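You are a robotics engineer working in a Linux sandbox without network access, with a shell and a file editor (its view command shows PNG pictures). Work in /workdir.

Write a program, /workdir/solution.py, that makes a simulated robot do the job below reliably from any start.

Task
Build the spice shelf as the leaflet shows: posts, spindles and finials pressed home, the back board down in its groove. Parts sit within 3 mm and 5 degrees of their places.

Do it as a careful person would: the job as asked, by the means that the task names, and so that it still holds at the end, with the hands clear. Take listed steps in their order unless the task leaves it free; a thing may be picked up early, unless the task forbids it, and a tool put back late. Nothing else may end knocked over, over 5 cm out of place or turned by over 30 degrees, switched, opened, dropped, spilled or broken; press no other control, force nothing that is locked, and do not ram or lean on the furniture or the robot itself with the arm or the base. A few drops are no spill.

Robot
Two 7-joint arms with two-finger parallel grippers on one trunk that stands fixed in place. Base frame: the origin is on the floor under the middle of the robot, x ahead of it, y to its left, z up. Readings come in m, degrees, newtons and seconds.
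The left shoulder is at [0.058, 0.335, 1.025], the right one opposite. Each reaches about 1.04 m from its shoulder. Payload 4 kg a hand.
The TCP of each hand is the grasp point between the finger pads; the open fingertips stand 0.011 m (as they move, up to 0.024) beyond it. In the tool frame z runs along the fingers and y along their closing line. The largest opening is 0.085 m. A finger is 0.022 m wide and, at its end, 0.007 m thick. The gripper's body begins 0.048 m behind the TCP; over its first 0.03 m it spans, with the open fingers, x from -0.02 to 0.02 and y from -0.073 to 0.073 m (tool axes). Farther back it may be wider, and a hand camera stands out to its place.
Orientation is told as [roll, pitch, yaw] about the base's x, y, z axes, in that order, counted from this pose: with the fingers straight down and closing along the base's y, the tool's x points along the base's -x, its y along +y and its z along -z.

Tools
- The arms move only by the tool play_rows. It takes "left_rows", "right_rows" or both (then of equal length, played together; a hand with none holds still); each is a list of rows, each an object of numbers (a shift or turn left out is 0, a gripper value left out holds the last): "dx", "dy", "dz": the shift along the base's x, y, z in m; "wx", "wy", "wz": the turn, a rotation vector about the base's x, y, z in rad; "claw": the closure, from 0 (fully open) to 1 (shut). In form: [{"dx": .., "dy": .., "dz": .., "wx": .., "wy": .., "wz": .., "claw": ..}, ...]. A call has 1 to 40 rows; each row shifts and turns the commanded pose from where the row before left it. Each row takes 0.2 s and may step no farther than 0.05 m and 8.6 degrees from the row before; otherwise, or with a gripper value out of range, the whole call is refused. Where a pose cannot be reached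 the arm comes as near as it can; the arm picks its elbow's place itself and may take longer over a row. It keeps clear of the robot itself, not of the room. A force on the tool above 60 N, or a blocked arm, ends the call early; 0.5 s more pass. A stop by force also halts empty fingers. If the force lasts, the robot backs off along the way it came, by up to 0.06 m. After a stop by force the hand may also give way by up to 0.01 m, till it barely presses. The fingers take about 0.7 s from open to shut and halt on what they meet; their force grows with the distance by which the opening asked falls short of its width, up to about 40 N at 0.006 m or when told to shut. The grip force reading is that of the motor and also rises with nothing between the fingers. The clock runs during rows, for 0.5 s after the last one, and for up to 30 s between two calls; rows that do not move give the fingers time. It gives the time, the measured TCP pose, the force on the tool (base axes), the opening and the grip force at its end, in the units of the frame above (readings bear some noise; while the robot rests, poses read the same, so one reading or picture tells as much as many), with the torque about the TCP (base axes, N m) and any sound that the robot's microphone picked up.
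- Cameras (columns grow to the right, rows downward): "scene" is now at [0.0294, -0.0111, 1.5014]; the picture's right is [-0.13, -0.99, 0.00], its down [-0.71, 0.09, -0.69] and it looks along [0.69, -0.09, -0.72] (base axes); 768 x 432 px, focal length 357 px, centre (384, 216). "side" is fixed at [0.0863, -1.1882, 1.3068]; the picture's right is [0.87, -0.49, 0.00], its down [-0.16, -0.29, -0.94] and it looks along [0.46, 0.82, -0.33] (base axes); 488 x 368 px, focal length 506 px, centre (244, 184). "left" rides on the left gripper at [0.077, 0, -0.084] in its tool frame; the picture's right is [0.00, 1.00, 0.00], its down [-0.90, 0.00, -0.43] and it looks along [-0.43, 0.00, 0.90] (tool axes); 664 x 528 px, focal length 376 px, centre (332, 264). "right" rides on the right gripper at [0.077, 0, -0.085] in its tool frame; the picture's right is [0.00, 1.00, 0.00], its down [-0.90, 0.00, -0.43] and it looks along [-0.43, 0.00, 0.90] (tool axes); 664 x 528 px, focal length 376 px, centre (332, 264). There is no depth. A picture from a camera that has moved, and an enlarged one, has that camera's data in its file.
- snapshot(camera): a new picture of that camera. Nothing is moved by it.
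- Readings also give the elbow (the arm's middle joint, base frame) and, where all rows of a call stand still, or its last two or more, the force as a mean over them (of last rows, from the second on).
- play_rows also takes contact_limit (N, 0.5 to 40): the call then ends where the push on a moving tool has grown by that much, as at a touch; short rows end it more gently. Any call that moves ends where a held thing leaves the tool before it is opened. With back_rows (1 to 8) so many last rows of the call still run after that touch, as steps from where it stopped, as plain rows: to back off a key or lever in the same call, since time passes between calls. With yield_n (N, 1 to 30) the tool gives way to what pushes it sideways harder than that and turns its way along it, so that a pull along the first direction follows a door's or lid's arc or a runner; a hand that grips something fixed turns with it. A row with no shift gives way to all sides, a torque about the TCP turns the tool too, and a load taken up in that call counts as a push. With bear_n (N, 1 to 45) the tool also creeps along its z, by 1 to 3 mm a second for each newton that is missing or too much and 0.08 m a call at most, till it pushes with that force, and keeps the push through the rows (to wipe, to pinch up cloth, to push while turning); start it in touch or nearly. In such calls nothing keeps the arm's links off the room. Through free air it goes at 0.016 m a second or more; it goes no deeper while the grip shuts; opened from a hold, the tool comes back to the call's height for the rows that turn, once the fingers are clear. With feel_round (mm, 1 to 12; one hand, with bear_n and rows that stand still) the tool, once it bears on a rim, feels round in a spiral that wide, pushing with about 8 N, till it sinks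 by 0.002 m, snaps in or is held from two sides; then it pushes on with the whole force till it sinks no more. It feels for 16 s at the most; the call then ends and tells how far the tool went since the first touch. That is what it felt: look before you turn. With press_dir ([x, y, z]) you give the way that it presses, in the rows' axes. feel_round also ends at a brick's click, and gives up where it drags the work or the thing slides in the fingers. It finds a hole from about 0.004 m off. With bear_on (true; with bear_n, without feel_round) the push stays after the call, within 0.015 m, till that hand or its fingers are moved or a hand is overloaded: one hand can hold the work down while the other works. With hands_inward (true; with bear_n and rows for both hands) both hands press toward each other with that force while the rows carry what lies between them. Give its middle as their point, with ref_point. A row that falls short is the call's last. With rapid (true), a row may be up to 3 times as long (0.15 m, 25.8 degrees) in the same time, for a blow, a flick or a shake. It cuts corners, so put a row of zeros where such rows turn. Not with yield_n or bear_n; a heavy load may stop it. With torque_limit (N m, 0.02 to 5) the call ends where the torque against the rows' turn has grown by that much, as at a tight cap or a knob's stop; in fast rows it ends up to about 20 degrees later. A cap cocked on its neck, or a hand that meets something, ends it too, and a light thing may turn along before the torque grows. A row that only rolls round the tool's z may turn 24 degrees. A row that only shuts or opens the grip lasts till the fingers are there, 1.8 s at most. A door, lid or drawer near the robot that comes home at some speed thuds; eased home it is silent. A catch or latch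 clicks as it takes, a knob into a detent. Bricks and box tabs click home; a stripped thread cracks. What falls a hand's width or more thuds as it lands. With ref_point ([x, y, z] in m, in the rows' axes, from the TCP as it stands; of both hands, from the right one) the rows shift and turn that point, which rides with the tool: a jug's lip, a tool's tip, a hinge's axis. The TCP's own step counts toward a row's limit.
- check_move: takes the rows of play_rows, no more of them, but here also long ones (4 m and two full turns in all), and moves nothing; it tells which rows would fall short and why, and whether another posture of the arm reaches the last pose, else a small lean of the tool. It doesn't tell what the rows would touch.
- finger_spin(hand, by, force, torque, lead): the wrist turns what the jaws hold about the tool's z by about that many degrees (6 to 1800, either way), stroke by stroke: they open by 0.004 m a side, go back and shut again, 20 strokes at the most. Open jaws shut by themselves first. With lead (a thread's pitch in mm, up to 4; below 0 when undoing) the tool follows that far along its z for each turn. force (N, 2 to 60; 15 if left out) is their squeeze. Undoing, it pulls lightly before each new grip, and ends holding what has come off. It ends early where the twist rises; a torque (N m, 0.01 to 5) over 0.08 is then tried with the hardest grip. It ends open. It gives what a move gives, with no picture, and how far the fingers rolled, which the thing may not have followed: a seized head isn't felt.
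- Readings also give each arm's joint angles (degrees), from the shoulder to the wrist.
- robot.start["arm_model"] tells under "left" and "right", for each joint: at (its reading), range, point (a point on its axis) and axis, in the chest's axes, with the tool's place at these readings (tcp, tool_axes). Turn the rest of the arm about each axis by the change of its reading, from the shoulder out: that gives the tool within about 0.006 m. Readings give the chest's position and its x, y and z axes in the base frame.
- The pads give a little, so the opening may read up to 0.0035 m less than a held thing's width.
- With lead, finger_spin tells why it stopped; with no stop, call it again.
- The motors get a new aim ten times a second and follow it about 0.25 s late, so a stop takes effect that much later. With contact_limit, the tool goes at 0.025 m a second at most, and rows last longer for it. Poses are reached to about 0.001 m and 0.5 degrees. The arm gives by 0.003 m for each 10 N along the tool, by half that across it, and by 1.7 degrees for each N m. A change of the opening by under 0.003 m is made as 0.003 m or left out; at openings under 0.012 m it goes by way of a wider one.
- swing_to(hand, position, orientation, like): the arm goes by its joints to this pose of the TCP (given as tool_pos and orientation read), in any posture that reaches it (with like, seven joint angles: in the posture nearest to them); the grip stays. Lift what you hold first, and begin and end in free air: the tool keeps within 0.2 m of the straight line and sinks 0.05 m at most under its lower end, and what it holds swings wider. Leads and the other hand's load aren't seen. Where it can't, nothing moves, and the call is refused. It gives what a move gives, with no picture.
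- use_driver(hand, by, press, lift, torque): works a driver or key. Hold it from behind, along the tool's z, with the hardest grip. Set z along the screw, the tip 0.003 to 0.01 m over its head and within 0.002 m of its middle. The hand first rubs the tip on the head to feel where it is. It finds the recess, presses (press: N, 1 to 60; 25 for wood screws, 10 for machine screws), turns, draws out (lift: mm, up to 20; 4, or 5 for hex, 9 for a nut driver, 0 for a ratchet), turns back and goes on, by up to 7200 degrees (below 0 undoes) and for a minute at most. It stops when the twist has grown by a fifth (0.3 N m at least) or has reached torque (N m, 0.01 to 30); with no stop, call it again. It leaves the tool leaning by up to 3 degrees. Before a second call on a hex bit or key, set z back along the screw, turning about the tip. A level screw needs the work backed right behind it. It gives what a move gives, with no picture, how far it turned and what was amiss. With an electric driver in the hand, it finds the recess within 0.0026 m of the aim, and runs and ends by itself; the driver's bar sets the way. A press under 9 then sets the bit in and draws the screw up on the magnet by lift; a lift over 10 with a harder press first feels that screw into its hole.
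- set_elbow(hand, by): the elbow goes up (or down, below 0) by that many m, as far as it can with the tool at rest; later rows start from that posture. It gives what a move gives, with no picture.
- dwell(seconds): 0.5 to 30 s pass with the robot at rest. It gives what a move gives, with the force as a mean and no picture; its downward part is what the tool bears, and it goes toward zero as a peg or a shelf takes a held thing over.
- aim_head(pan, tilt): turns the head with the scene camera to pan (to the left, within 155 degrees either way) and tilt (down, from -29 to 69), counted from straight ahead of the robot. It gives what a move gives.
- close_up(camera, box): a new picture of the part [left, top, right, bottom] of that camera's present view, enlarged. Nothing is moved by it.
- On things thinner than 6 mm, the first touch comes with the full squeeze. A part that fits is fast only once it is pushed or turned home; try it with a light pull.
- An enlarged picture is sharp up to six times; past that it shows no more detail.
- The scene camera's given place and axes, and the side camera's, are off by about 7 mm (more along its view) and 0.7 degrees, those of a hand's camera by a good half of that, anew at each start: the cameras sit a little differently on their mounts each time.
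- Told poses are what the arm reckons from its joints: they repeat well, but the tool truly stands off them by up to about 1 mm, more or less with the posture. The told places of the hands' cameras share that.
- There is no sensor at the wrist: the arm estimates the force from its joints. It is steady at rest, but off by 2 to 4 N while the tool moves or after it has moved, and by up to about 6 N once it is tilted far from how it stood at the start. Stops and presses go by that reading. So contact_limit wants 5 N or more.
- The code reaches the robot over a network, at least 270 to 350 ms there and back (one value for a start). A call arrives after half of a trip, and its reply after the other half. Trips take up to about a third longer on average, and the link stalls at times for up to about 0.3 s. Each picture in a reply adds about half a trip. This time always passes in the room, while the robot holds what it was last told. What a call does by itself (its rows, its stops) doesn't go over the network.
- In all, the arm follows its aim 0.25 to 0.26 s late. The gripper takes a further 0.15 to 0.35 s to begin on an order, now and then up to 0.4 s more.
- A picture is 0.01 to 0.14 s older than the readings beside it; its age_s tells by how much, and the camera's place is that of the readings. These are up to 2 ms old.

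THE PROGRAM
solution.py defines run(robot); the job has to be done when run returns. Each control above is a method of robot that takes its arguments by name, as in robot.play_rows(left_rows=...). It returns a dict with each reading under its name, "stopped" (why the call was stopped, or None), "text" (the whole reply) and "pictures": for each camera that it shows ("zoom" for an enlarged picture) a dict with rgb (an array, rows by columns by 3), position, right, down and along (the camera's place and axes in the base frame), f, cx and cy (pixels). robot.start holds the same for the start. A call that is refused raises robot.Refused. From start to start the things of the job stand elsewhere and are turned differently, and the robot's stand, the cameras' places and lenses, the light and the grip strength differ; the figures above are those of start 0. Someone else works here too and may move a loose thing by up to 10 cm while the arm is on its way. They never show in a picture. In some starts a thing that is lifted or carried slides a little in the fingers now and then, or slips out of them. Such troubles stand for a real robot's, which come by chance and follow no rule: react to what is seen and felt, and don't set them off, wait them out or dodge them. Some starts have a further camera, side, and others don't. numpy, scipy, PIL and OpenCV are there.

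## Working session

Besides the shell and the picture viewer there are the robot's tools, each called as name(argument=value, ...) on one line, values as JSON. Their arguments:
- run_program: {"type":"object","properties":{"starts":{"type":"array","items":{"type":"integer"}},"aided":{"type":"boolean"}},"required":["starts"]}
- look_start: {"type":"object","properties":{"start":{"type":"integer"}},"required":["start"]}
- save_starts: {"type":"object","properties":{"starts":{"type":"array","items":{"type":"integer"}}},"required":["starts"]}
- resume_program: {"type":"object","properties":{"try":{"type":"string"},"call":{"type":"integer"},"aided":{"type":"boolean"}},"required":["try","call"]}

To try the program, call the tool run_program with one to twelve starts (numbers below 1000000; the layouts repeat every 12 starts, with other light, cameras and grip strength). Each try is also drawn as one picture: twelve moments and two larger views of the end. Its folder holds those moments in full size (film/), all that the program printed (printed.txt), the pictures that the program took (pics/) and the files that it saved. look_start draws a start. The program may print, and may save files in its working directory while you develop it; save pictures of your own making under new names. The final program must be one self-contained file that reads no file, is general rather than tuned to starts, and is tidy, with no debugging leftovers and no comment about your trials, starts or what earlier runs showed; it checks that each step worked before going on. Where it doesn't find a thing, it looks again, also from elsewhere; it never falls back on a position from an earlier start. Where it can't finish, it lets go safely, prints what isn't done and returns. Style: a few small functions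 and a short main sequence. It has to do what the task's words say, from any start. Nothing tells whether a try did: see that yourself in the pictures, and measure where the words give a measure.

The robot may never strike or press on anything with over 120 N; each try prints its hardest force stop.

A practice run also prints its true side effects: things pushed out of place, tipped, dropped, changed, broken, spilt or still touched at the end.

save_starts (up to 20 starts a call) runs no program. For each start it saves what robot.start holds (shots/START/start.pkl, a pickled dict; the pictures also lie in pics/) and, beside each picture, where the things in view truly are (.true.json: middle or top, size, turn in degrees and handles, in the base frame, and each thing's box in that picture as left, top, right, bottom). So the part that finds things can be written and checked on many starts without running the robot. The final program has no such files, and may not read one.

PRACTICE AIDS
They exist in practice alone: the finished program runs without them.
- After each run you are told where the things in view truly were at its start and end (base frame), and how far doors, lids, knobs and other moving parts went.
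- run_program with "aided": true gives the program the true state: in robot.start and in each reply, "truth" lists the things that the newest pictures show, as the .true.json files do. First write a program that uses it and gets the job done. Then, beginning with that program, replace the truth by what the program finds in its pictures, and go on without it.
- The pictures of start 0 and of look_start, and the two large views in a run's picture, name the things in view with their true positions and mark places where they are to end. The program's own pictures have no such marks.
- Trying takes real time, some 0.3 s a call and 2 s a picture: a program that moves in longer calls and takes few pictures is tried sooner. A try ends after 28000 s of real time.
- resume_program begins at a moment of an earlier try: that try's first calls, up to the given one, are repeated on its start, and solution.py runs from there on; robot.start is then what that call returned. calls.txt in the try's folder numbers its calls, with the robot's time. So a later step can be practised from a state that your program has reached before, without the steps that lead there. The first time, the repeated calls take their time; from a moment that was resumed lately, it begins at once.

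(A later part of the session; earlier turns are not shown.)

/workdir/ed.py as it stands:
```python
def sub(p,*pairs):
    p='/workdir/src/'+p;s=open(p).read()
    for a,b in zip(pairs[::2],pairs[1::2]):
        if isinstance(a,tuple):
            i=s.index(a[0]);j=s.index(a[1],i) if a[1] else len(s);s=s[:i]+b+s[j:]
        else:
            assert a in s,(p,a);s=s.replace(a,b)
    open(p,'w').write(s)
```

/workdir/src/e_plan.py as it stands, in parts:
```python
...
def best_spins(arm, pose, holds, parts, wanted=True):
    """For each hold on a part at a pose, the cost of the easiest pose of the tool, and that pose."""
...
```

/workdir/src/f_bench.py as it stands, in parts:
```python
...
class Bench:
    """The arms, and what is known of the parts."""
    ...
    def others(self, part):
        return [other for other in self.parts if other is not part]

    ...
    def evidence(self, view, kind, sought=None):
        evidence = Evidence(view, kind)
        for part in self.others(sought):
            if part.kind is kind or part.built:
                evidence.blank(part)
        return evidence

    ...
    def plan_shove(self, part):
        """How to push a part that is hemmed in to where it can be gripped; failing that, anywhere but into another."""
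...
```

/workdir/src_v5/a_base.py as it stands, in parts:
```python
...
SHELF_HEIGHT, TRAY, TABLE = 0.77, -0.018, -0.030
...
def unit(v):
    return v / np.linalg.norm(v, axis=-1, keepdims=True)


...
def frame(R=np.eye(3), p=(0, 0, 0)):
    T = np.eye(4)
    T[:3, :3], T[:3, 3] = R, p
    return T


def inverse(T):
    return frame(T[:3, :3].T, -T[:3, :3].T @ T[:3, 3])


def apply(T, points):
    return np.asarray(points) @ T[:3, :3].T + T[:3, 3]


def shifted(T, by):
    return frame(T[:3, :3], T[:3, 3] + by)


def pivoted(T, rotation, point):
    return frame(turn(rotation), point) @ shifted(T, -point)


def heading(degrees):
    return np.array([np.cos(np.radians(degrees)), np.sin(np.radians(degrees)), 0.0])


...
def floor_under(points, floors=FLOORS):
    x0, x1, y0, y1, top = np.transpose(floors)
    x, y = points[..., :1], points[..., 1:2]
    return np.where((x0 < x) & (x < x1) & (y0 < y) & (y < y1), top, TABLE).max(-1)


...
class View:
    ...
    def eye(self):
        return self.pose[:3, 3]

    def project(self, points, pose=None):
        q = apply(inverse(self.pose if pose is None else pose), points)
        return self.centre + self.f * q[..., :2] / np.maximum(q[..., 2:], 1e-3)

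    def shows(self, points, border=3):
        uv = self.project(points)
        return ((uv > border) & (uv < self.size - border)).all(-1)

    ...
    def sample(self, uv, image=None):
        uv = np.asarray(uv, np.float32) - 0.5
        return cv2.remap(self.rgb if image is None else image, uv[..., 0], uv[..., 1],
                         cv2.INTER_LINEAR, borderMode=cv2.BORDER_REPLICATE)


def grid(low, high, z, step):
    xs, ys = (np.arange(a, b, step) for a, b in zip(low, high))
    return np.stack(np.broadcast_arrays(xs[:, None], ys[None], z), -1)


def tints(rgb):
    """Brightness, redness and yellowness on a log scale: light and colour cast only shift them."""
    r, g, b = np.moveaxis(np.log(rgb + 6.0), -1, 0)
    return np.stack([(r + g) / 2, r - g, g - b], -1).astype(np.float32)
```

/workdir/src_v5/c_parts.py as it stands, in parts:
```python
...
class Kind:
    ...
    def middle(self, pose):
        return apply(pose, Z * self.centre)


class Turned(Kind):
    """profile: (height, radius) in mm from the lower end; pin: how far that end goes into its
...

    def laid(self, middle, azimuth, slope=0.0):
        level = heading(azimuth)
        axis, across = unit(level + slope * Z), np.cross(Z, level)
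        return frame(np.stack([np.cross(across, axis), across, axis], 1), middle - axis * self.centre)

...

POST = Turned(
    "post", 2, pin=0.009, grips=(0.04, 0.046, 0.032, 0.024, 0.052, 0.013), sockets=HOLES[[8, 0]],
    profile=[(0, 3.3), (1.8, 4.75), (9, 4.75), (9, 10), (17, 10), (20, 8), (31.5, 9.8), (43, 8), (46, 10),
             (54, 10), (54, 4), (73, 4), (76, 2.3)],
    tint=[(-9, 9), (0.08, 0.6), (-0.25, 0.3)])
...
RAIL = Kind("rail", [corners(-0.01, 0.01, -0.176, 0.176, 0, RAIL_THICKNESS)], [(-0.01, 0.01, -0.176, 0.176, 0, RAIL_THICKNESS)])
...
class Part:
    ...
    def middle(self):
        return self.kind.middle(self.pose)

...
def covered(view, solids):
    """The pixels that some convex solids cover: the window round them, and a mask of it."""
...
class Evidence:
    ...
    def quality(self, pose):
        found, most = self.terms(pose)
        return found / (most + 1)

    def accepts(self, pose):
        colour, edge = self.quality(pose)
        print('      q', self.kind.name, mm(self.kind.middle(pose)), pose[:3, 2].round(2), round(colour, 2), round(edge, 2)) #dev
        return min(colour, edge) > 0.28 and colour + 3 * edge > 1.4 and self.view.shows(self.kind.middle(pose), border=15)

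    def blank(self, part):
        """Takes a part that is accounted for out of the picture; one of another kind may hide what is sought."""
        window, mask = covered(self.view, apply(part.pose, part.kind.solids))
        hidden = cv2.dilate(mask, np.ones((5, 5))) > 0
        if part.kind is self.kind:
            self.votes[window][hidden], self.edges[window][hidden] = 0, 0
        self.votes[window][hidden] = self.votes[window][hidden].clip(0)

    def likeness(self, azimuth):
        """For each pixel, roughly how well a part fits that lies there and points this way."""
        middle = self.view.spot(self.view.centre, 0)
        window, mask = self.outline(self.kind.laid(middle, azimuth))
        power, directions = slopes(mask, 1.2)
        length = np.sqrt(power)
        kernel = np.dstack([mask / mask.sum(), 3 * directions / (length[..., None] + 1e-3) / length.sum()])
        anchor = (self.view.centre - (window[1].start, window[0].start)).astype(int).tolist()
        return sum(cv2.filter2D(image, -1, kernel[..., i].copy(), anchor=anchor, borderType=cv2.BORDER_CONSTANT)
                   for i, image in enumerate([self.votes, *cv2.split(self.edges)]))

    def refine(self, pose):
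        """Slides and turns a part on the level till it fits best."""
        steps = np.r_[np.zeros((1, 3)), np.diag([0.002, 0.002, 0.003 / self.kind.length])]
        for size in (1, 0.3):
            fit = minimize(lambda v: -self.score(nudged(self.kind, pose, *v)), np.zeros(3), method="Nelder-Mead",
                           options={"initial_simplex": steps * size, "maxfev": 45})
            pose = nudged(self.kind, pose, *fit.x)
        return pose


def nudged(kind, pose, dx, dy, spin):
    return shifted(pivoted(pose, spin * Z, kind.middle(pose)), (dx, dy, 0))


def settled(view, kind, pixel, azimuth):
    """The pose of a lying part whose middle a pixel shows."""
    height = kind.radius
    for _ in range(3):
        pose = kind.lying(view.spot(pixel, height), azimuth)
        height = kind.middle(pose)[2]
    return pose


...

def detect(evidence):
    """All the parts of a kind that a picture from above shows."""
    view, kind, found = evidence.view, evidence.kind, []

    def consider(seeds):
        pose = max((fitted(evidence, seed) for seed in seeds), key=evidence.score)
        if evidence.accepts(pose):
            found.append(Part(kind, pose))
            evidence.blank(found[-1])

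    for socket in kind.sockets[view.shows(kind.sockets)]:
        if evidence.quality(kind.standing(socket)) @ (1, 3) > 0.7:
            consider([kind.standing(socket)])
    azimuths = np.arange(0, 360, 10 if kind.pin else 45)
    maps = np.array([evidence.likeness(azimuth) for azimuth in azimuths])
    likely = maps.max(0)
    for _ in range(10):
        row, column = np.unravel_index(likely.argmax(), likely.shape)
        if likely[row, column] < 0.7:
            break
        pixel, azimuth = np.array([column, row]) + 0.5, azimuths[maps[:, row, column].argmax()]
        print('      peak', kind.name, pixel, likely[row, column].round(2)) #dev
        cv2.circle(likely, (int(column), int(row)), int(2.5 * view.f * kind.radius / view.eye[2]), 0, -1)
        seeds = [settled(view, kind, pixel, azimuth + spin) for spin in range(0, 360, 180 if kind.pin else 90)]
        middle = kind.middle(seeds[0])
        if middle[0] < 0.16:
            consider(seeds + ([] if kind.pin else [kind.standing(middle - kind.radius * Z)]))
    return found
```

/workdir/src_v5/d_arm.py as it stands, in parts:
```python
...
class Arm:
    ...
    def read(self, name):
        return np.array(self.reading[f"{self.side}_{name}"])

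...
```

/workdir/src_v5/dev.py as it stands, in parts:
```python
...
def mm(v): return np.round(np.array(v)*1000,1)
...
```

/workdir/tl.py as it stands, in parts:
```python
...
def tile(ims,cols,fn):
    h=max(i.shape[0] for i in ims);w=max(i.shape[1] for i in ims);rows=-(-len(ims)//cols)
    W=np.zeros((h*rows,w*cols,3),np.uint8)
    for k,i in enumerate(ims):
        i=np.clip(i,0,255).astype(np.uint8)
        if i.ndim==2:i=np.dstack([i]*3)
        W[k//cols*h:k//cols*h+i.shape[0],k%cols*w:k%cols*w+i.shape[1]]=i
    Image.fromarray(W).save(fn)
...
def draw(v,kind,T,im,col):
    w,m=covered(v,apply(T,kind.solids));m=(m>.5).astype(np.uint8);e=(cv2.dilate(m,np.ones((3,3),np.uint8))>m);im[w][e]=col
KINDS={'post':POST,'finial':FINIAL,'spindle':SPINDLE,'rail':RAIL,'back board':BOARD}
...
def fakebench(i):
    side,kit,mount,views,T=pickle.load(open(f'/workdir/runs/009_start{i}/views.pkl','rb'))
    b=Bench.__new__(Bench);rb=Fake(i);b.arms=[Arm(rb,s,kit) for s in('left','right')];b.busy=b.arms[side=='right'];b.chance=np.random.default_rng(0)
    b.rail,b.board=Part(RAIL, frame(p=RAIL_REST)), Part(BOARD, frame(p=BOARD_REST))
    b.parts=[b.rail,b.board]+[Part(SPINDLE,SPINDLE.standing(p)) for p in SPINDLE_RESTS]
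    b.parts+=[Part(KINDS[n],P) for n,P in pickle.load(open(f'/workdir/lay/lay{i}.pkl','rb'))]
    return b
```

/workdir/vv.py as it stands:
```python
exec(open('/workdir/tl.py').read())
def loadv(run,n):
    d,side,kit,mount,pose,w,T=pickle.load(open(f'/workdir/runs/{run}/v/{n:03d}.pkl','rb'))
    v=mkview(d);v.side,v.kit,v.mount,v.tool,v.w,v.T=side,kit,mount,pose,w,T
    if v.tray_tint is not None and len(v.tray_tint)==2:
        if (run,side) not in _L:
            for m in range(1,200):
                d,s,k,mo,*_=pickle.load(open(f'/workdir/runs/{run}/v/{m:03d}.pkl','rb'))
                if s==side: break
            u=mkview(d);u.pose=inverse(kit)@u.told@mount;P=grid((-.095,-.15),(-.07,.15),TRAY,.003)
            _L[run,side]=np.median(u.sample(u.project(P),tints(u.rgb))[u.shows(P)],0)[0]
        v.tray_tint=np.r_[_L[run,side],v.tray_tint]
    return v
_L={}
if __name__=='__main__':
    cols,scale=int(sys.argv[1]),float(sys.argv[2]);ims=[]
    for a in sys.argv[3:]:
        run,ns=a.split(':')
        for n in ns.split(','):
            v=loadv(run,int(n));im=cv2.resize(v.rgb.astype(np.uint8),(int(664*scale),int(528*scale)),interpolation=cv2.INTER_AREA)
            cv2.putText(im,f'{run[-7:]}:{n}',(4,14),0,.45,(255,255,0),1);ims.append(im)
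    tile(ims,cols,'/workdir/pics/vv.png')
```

View /workdir/pics/vv.png

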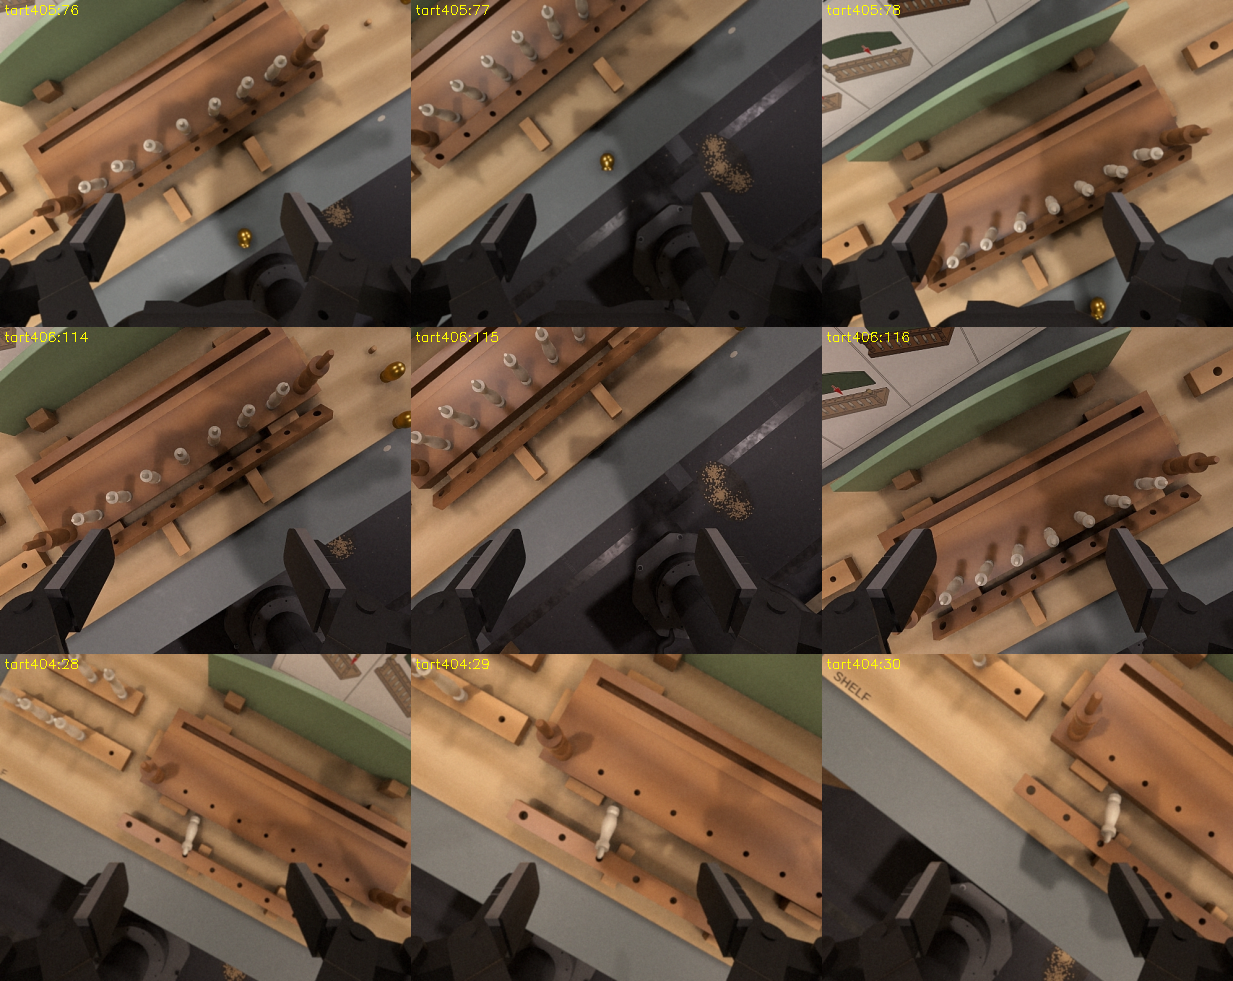

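```bash
cd /workdir && python3 - <<'EOF'
from ed import sub
sub('c_parts.py',
('def detect(evidence):','    """All the parts'),
'''def triangulate(evidences, point, span):
    """The pose of a part that lies or leans anyhow near a point, from pictures taken from several sides."""
    kind, chance = evidences[0].kind, np.random.default_rng(0)

    def score(pose):
        return sum(evidence.score(pose) for evidence in evidences)

    def posed(v):
        return kind.laid(v[:3], np.degrees(np.arctan2(v[4], v[3])), v[5] / np.hypot(v[3], v[4]))

    def ranked(guesses):
        guesses[:, 3:] = unit(guesses[:, 3:]) * kind.length / 3
        points = guesses[:, None, :3] + (kind.core[::5, 2:3] - kind.centre) * unit(guesses[:, None, 3:])
        fit = np.min([evidence.ridge(points) for evidence in evidences], 0) @ kind.core[::5, 3]
        return guesses[np.argsort(-fit)]

    guesses = np.c_[chance.uniform((-span, -span, TABLE), (span, span, 0.04), (30000, 3)) + point * (1, 1, 0),
                    chance.normal(size=(30000, 3))]
    guesses, seeds = ranked(guesses)[:1000], []
    for _ in range(3):
        near = np.linalg.norm(guesses[:, :3] - guesses[0, :3], axis=1) < 0.03
        group, guesses = guesses[near], np.roll(guesses, -near.argmin(), 0) if near.all() else guesses[~near]
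        for spread in (0.006, 0.003, 0.0015):
            group = ranked(chance.choice(group[:20], 1000) + chance.normal(0, spread, (1000, 6)))
        seeds += [group[0], group[0] * (1, 1, 1, -1, -1, -1)]
    return max((posed(climb(lambda v: score(posed(v)), seed, [0.002] * 6)) for seed in seeds), key=score)


def detect(evidence):
''',
('    def refine(self, pose):','def nudged'),
'''    def ridge(self, points):
        """How much each point stands out as the middle of something of the part's colour and thickness."""
        radius = self.view.f * self.kind.radius / self.view.eye[2]
        ridges = cv2.GaussianBlur(self.votes, (0, 0), 0.4 * radius) - cv2.GaussianBlur(self.votes, (0, 0), 2 * radius)
        return self.view.sample(self.view.project(points), ridges)

    def refine(self, pose):
        """Slides and turns a part on the level till it fits best."""
        def nudged(v):
            return shifted(pivoted(pose, v[2] * Z, self.kind.middle(pose)), v * (1, 1, 0))

        return nudged(climb(lambda v: self.score(nudged(v)), np.zeros(3), [0.002, 0.002, 0.003 / self.kind.length]))


def climb(score, start, steps):
    for size in (1, 0.3):
        simplex = start + size * np.r_[np.zeros((1, len(steps))), np.diag(steps)]
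        start = minimize(lambda v: -score(v), start, method="Nelder-Mead",
                         options={"initial_simplex": simplex, "maxfev": 15 * len(steps)}).x
    return start


''',
('def nudged(kind','def settled'),'')
EOF
cat > ttri.py <<'EOF'
exec(open('/workdir/vv.py').read().split("if __name__")[0])
P_=__import__('builtins').print
print=lambda *a,**k:None
def case(f):
    run=f.split('/')[-3];name,views,others,at=pickle.load(open(f,'rb'));kind=KINDS[name]
    if not isinstance(kind,Turned) or len(views)<3: return
    V=[loadv(run,n) for n in views[1:]];v=V[0]
    T=[(apply(inverse(v.kit),t['centre']),t) for t in v.T if name in t['name']]
    far=lambda c:min([np.linalg.norm(c[0]-KINDS[n].middle(p)) for n,p,b in others if n==name]+[1])
    cands=[c for c in T if far(c)>.015 and c[0][2]>-.1]
    if not cands: return
    c,t=max(cands,key=far)
    b=Bench.__new__(Bench);b.parts=[]
    for n,p,bu in others: q=Part(KINDS[n],p);q.built=bu;b.parts.append(q)
    b.rail=b.parts[0]
    t0=time.time();E=[b.evidence(v,kind) for v in V]
    pose=triangulate(E,c+np.random.default_rng(1).uniform(-.03,.03,3),.06)
    m=apply(pose,Z*kind.length/2);c,t=min(cands,key=lambda c:np.linalg.norm(c[0]-m))
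    e=m-c;dt=np.degrees(np.arccos(pose[2,2]))-t['tilt']
    ims=[]
    for v in V:
        im=v.rgb.copy();draw(v,kind,pose,im,(0,255,255));u=v.project(c).astype(int).clip(90,(664-90,528-90));ims.append(im[u[1]-90:u[1]+90,u[0]-90:u[0]+90])
    return dict(tag='%s:%d'%(run[-3:],views[1]),name=name,e=e,dt=dt,c=c,tilt=t['tilt'],q=np.array([x.quality(pose) for x in E]),acc=[bool(x.accepts(pose)) for x in E],t=time.time()-t0,ims=ims)
if __name__=='__main__':
    from multiprocessing import Pool
    with Pool(2) as p: R=[r for r in p.map(case,sorted(sum([glob.glob(f'/workdir/runs/{a}_start*/v/*.data') for a in sys.argv[1:]],[]))) if r]
    bad=[r for r in R if np.linalg.norm(r['e'])>.003 or abs(r['dt'])>6 or sum(r['acc'])<2]
    good=[r for r in R if not any(r is b for b in bad)]
    P_(len(good),'of',len(R),'rms',mm(np.sqrt(np.mean([r['e']**2 for r in good],0))),'mean',mm(np.mean([r['e'] for r in good],0)),'tilt',np.std([r['dt'] for r in good]).round(1),'time',np.mean([r['t'] for r in R]).round(1),'minq',np.min([r['q'].mean(0) for r in good],0).round(2))
    for r in bad: P_(r['tag'],r['name'],mm(r['c']).round(),'t',r['tilt'],'err',mm(r['e']).round(),round(r['dt']),r['q'].mean(0).round(2),sum(r['acc']))
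    if bad: tile(sum([(r['ims']*2)[:3] for r in bad[:10]],[]),6,'/workdir/pics/vv.png')
EOF
nproc; time python3 ttri.py 021
```

```text
2
43 of 53 rms [0.5 0.6 1.1] mean [ 0.1 -0.   0.8] tilt 1.5 time 2.4 minq [0.36 0.34]
401:54 spindle [-42. 277.  16.] t 0 err [-36.  24.  84.] 70 [0.12 0.13] 0
403:19 spindle [ -97. -132.  -12.] t 90 err [ 3.  5. 16.] 9 [0.35 0.29] 1
403:38 spindle [-14.  65.   6.] t 90 err [ 0. -2. -8.] -22 [0.58 0.4 ] 2
403:51 spindle [-96.  -2. -12.] t 90 err [ 3. -0. 11.] 12 [0.39 0.3 ] 2
404:50 spindle [-61.  95.   2.] t 81 err [0. 1. 1.] 21 [0.84 0.45] 3
404:74 spindle [-62.  96.   2.] t 82 err [-0.  0. -0.] 18 [0.77 0.38] 3
405:27 post [ -71. -232.   -8.] t 90 err [0. 0. 3.] -4 [0.9  0.45] 3
408:67 spindle [-15.  77.   6.] t 90 err [58. 64. 56.] -24 [0. 0.] 0
408:86 spindle [-94. 111. -12.] t 90 err [-4. 87. 64.] -19 [0. 0.] 0
408:109 spindle [-72. -82. -12.] t 90 err [24. -3. -3.] -3 [0. 0.] 0
real	1m4.737s
user	2m4.492s
sys	0m1.160s
```

View /workdir/pics/vv.png

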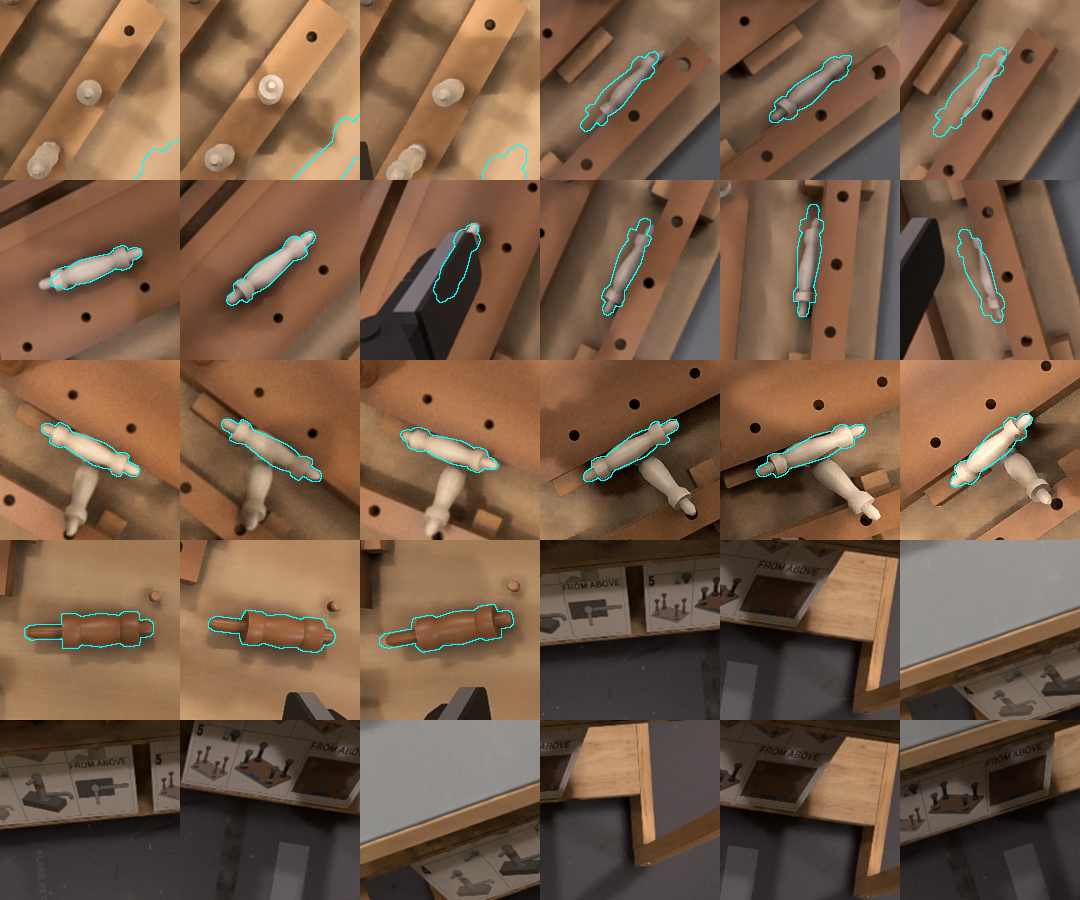

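```bash
cd /workdir && python3 - <<'EOF'
from ed import sub
sub('c_parts.py',
('def triangulate','def detect('),
'''def triangulate(evidences, point, span):
    """The pose of a part that lies or leans anyhow near a point, from pictures taken from several sides.
    A guess is the part's middle and a third of its length along its axis."""
    kind, chance = evidences[0].kind, np.random.default_rng(0)

    def score(guess):
        return sum(evidence.score(kind.laid(guess[:3], guess[3:])) for evidence in evidences)

    def ranked(guesses):
        guesses[:, 3:] = unit(guesses[:, 3:]) * kind.length / 3
        points = guesses[:, None, :3] + (kind.core[::5, 2:3] - kind.centre) * unit(guesses[:, None, 3:])
        ridges = np.array([evidence.ridge(points) for evidence in evidences])
        return guesses[np.argsort(-(ridges.min(0) + ridges.mean(0)) @ kind.core[::5, 3])]

    middles = point * (1, 1, 0) + chance.uniform((-span, -span, TABLE), (span, span, 0.04), (30000, 3))
    guesses, peaks = ranked(np.c_[middles, chance.normal(size=middles.shape)])[:1000], []
    while len(guesses) and len(peaks) < 3:
        near = np.linalg.norm(guesses[:, :3] - guesses[0, :3], axis=1) < 0.03
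        group, guesses = guesses[near], guesses[~near]
        for spread in (0.006, 0.003, 0.0015):
            group = ranked(chance.choice(group[:20], 1000) + chance.normal(0, spread, (1000, 6)))
        peaks.append(climb(score, group[0], [0.002] * 6))
    best = max(peaks, key=score)
    ends = [climb(score, climb(score, np.r_[best[:3], way * best[3:]], [0.002] * 6), [0.001] * 6) for way in (1, -1)]
    global MARGIN; MARGIN = abs(score(ends[0]) - score(ends[1])) / abs(score(ends[0])) #dev
    return kind.laid(*np.split(max(ends, key=score), 2))


''',
('    def laid(self','POST = Turned('),
'''    def laid(self, middle, axis):
        axis, across = unit(axis), unit(np.cross(Z, axis))
        return frame(np.stack([np.cross(across, axis), across, axis], 1), middle - axis * self.centre)

    def lying(self, point, azimuth):
        """Its pose with its middle over a point, bridging whatever is under it."""
        least = floor_under(point + self.stations[:, None] * heading(azimuth)) + self.radii
        behind, ahead = np.ix_(self.stations < 0, self.stations > 0)
        slope = (least[ahead] - least[behind]) / (self.stations[ahead] - self.stations[behind])
        height = least[behind] - slope * self.stations[behind]
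        return self.laid(np.r_[point[:2], height.max()], heading(azimuth) + slope.flat[height.argmax()] * Z)


''',
'self.kind.laid(middle, azimuth))','self.kind.laid(middle, heading(azimuth)))',
('    def blank(self','    def likeness'),
'''    def blank(self, part):
        """Takes a part that is accounted for out of the picture; one of another colour may hide what is sought."""
        window, mask = covered(self.view, apply(part.pose, part.kind.solids))
        hidden = cv2.dilate(mask, np.ones((5, 5))) > 0
        if part.kind is self.kind or (part.kind, self.kind) == (RAIL, POST):
            self.votes[window][hidden], self.edges[window][hidden] = 0, 0
        self.votes[window][hidden] = self.votes[window][hidden].clip(0)

''')
sub('f_bench.py','if part.kind is kind or part.built:','if part.kind in (kind, RAIL) or part.built:')
EOF
sed -i "s/t=time.time()-t0,ims=ims)/t=time.time()-t0,ims=ims,m=MARGIN)/; s/if c\[0\]\[2\]>-.1\]/if c[0][2]>-.1 and v.shows(c[0])]/; s/far(c)>.015 and c\[0\]\[2\]>-.1\]/far(c)>.015 and c[0][2]>-.1 and v.shows(c[0],100)]/" ttri.py && cat >> ttri.py <<'EOF'
    P_('margins',[(r['tag'],round(r['m'],3)) for r in sorted(R,key=lambda r:r['m'])[:8]],np.median([r['m'] for r in R]))
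EOF
time python3 ttri.py 021
```

```text
48 of 50 rms [0.5 0.7 1.1] mean [ 0.1 -0.1  0.7] tilt 1.0 time 2.6 minq [0.6 0.3]
401:54 spindle [-42. 277.  16.] t 0 err [-0.  0. -0.] 180 [0.88 0.63] 3
406:48 post [-96. 167.  -8.] t 90 err [-27. -30.  13.] -1 [0.41 0.12] 0
margins [('401:54', np.float64(0.002)), ('406:48', np.float64(0.034)), ('401:86', np.float64(0.062)), ('403:51', np.float64(0.071)), ('410:25', np.float64(0.074)), ('403:19', np.float64(0.081)), ('411:48', np.float64(0.092)), ('400:54', np.float64(0.098))] 0.13541994020002873
real	1m6.542s
user	2m7.334s
sys	0m1.148s
```

View /workdir/pics/vv.png

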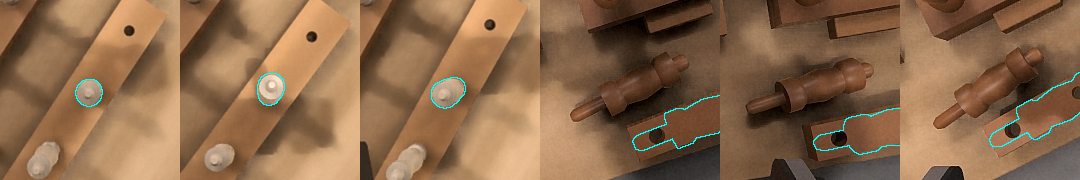

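```bash
cd /workdir && sed -i "s/ims=ims,m=MARGIN)/ims=ims,m=MARGIN,pose=pose,others=others,run=run)/" ttri.py && cat >> ttri.py <<'EOF'
    pickle.dump([{k:r[k] for k in('tag','name','pose','others','run')} for r in good],open('/workdir/lay/strays_%s.pkl'%sys.argv[1],'wb'))
EOF
python3 ttri.py 021 >/dev/null; cat > tgap.py <<'EOF'
exec(open('/workdir/tl.py').read())
P_=__import__('builtins').print
print=lambda *a,**k:None
def ok(b,part): return min(best_spins(arm,part.pose,h(part.kind),b.others(part))[0].min() for arm in b.arms for h in(side_holds,end_holds))<np.inf
def one(r):
    b=fakebench(int(r['run'][-3:])%12);b.parts=[Part(KINDS[n],p) for n,p,_ in r['others']];part=Part(KINDS[r['name']],r['pose']);b.parts.append(part)
    k=part.kind;T=k.lying(part.middle,np.degrees(np.arctan2(part.pose[1,2],part.pose[0,2])))
    if np.linalg.norm(k.middle(T)-part.middle)<.004: part.pose=T
    T=part.pose;out=[]
    for x in (-.11,-.127,-.2):
        b.parts[0].pose=frame(p=(x,0,-.006));part.pose=T
        if ok(b,part):
            out.append('ok')
            if x==-.11: return None
            continue
        p=b.plan_shove(part)
        if p: part.pose=p.goal
        out.append('none' if not p else 'shove' if ok(b,part) else 'random')
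    return r['tag'],k.name[0],mm(k.middle(T)).round().astype(int),round(np.degrees(np.arctan2(T[1,2],T[0,2])))%180,round(T[2,2],1),out
if __name__=='__main__':
    from multiprocessing import Pool
    with Pool(2) as p: R=p.map(one,pickle.load(open('lay/strays_%s.pkl'%sys.argv[1],'rb')))
    for r in R:
        if r: P_(*r)
    P_(len(R))
EOF
python3 tgap.py 021; python3 - <<'EOF'
exec(open('/workdir/vv.py').read().split("if __name__")[0])
P_=__import__('builtins').print
for s in range(400,412):
    run=f'021_start{s}'
    f=[f for f in sorted(glob.glob(f'runs/{run}/v/*.data')) if pickle.load(open(f,'rb'))[0]=='rail'][0]
    v=loadv(run,pickle.load(open(f,'rb'))[1][1]);out=[]
    for y in (-.1,.0,.1):
        P=grid((-.42,y),(-.16,y+.02),TABLE,.001);L=v.sample(v.project(P),tints(v.rgb)).mean(1)
        g=abs(gaussian_filter1d(L,2,axis=0,order=1))@(1,2,2)*v.shows(P).all(1);out.append(int(P[g.argmax(),0,0]*1e3))
    P_(s%12,out,end='; ')
EOF
```

```text
400:61 s [-81 -12 -11] 58 0.0 ['random', 'ok', 'ok']
402:32 s [-64 -66 -11] 88 0.0 ['shove', 'shove', 'shove']
402:48 s [-75  29 -11] 52 0.0 ['random', 'ok', 'ok']
403:19 s [ -96 -133  -11] 92 0.0 ['none', 'ok', 'ok']
403:51 s [-96  -3 -11] 86 0.0 ['none', 'ok', 'ok']
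406:12 p [-74  21  -8] 77 0.0 ['random', 'ok', 'ok']
406:70 s [-72  42 -11] 74 0.0 ['random', 'shove', 'shove']
407:13 p [-78  48  -8] 82 0.0 ['shove', 'ok', 'ok']
409:39 s [-80 -35 -11] 118 0.0 ['random', 'ok', 'ok']
410:25 s [-94  -6 -11] 87 0.0 ['shove', 'shove', 'ok']
411:12 p [-68  52  -8] 101 0.0 ['random', 'shove', 'shove']
411:48 s [-98 102 -11] 90 0.0 ['none', 'shove', 'ok']
48
4 [-224, -314, -301]; 5 [-224, -303, -223]; 6 [-224, -313, -223]; 7 [-225, -224, -224]; 8 [-223, -291, -303]; 9 [-224, -183, -304]; 10 [-224, -313, -300]; 11 [-224, -310, -297]; 0 [-224, -224, -300]; 1 [-224, -310, -224]; 2 [-225, -311, -224]; 3 [-225, -311, -298]; 
```

```bash
cd /workdir && wc -l src/* && cat build.sh strip.py ed.py lg.sh
```

```text
  158 src/a_base.py
  112 src/b_kit.py
  278 src/c_parts.py
  278 src/d_arm.py
   38 src/dev.py
  146 src/e_plan.py
  193 src/f_bench.py
  279 src/g_steps.py
   37 src/h_main.py
 1519 total
#!/bin/bash
cd /workdir; cat src/[a-z]_*.py src/dev.py "$@" > solution.py; python3 -m py_compile solution.py
import glob,re
s=''.join(open(f).read().rstrip('\n')+'\n\n' for f in sorted(glob.glob('/workdir/src/[a-z]_*.py')))
s=''.join(l for l in s.splitlines(True) if not l.rstrip().endswith('#dev'))
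s=re.sub(r'\n{2,}(# -{20,})',r'\n\n\n\1',s).rstrip('\n')+'\n'
open('/workdir/solution.py','w').write(s)
def sub(p,*pairs):
    p='/workdir/src/'+p;s=open(p).read()
    for a,b in zip(pairs[::2],pairs[1::2]):
        if isinstance(a,tuple):
            i=s.index(a[0]);j=s.index(a[1],i) if a[1] else len(s);s=s[:i]+b+s[j:]
        else:
            assert a in s,(p,a);s=s.replace(a,b)
    open(p,'w').write(s)
#!/bin/bash
# compact log; $2 = first line, $3 = last
grep -v -e '^      ' -e '^    grip' -e '^    view' -e swing -e '^kit' -e FOUND -e inhand -e '^   pick' $1/log.txt | awk '(!/adjust/) && (!/^    play/ || (/stopped|reach|DROP|pop|thud|crack/ && !/as much as was asked/))' | python3 -c "
import sys,re
out=[]
for l in sys.stdin:
    l=re.sub(r'; the commanded pose.*|\((right|left) hand\)| q \[[^]]*\]| off \[[^]]*\] \[[^]]*\]|the (left|right) tool went since the first touch:|stopped in row \d+ :','',l.strip())
    l=re.sub(r'(\d)\.(?=[ \]])',r'\1',l);l=re.sub(r'\[ +','[',re.sub(r' +',' ',l)).replace(' ]',']')
    n=[abs(float(x)) for x in re.findall(r'-?\d+\.?\d*',l)]
    if l.startswith('shift') and max(n)<2.5 or l.startswith('follow') and max(n)<1.5 or l.startswith('holes') and n[0]>0 or l.startswith('took') or l.startswith('touch') and max(n)<3: continue
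    if l.startswith('pressed') and 'True' in l: l='SNAP'
    l=re.sub(r'^PLAN (\w)\w*( board)? (\w)\w* (\w+) w\d+ cost (\S+) part',r'\n\1\3 \4 \5',l).replace(' [0 0 1]','').replace('direct ','').replace('it sank and bears again, or is held from two sides','sank')
    l=re.sub(r'play DROPPED . (t \S+ p \[[^]]*\]).*?(left the tool)?$',r'DROP \1 \2',l)
    out.append(l[:200])
L=';'.join(out).replace(';\n','\n').split('\n')
a=sys.argv[1:];print('\n'.join(L[int(a[0]) if a else 0:int(a[1]) if len(a)>1 else None]))
" $2 $3
```

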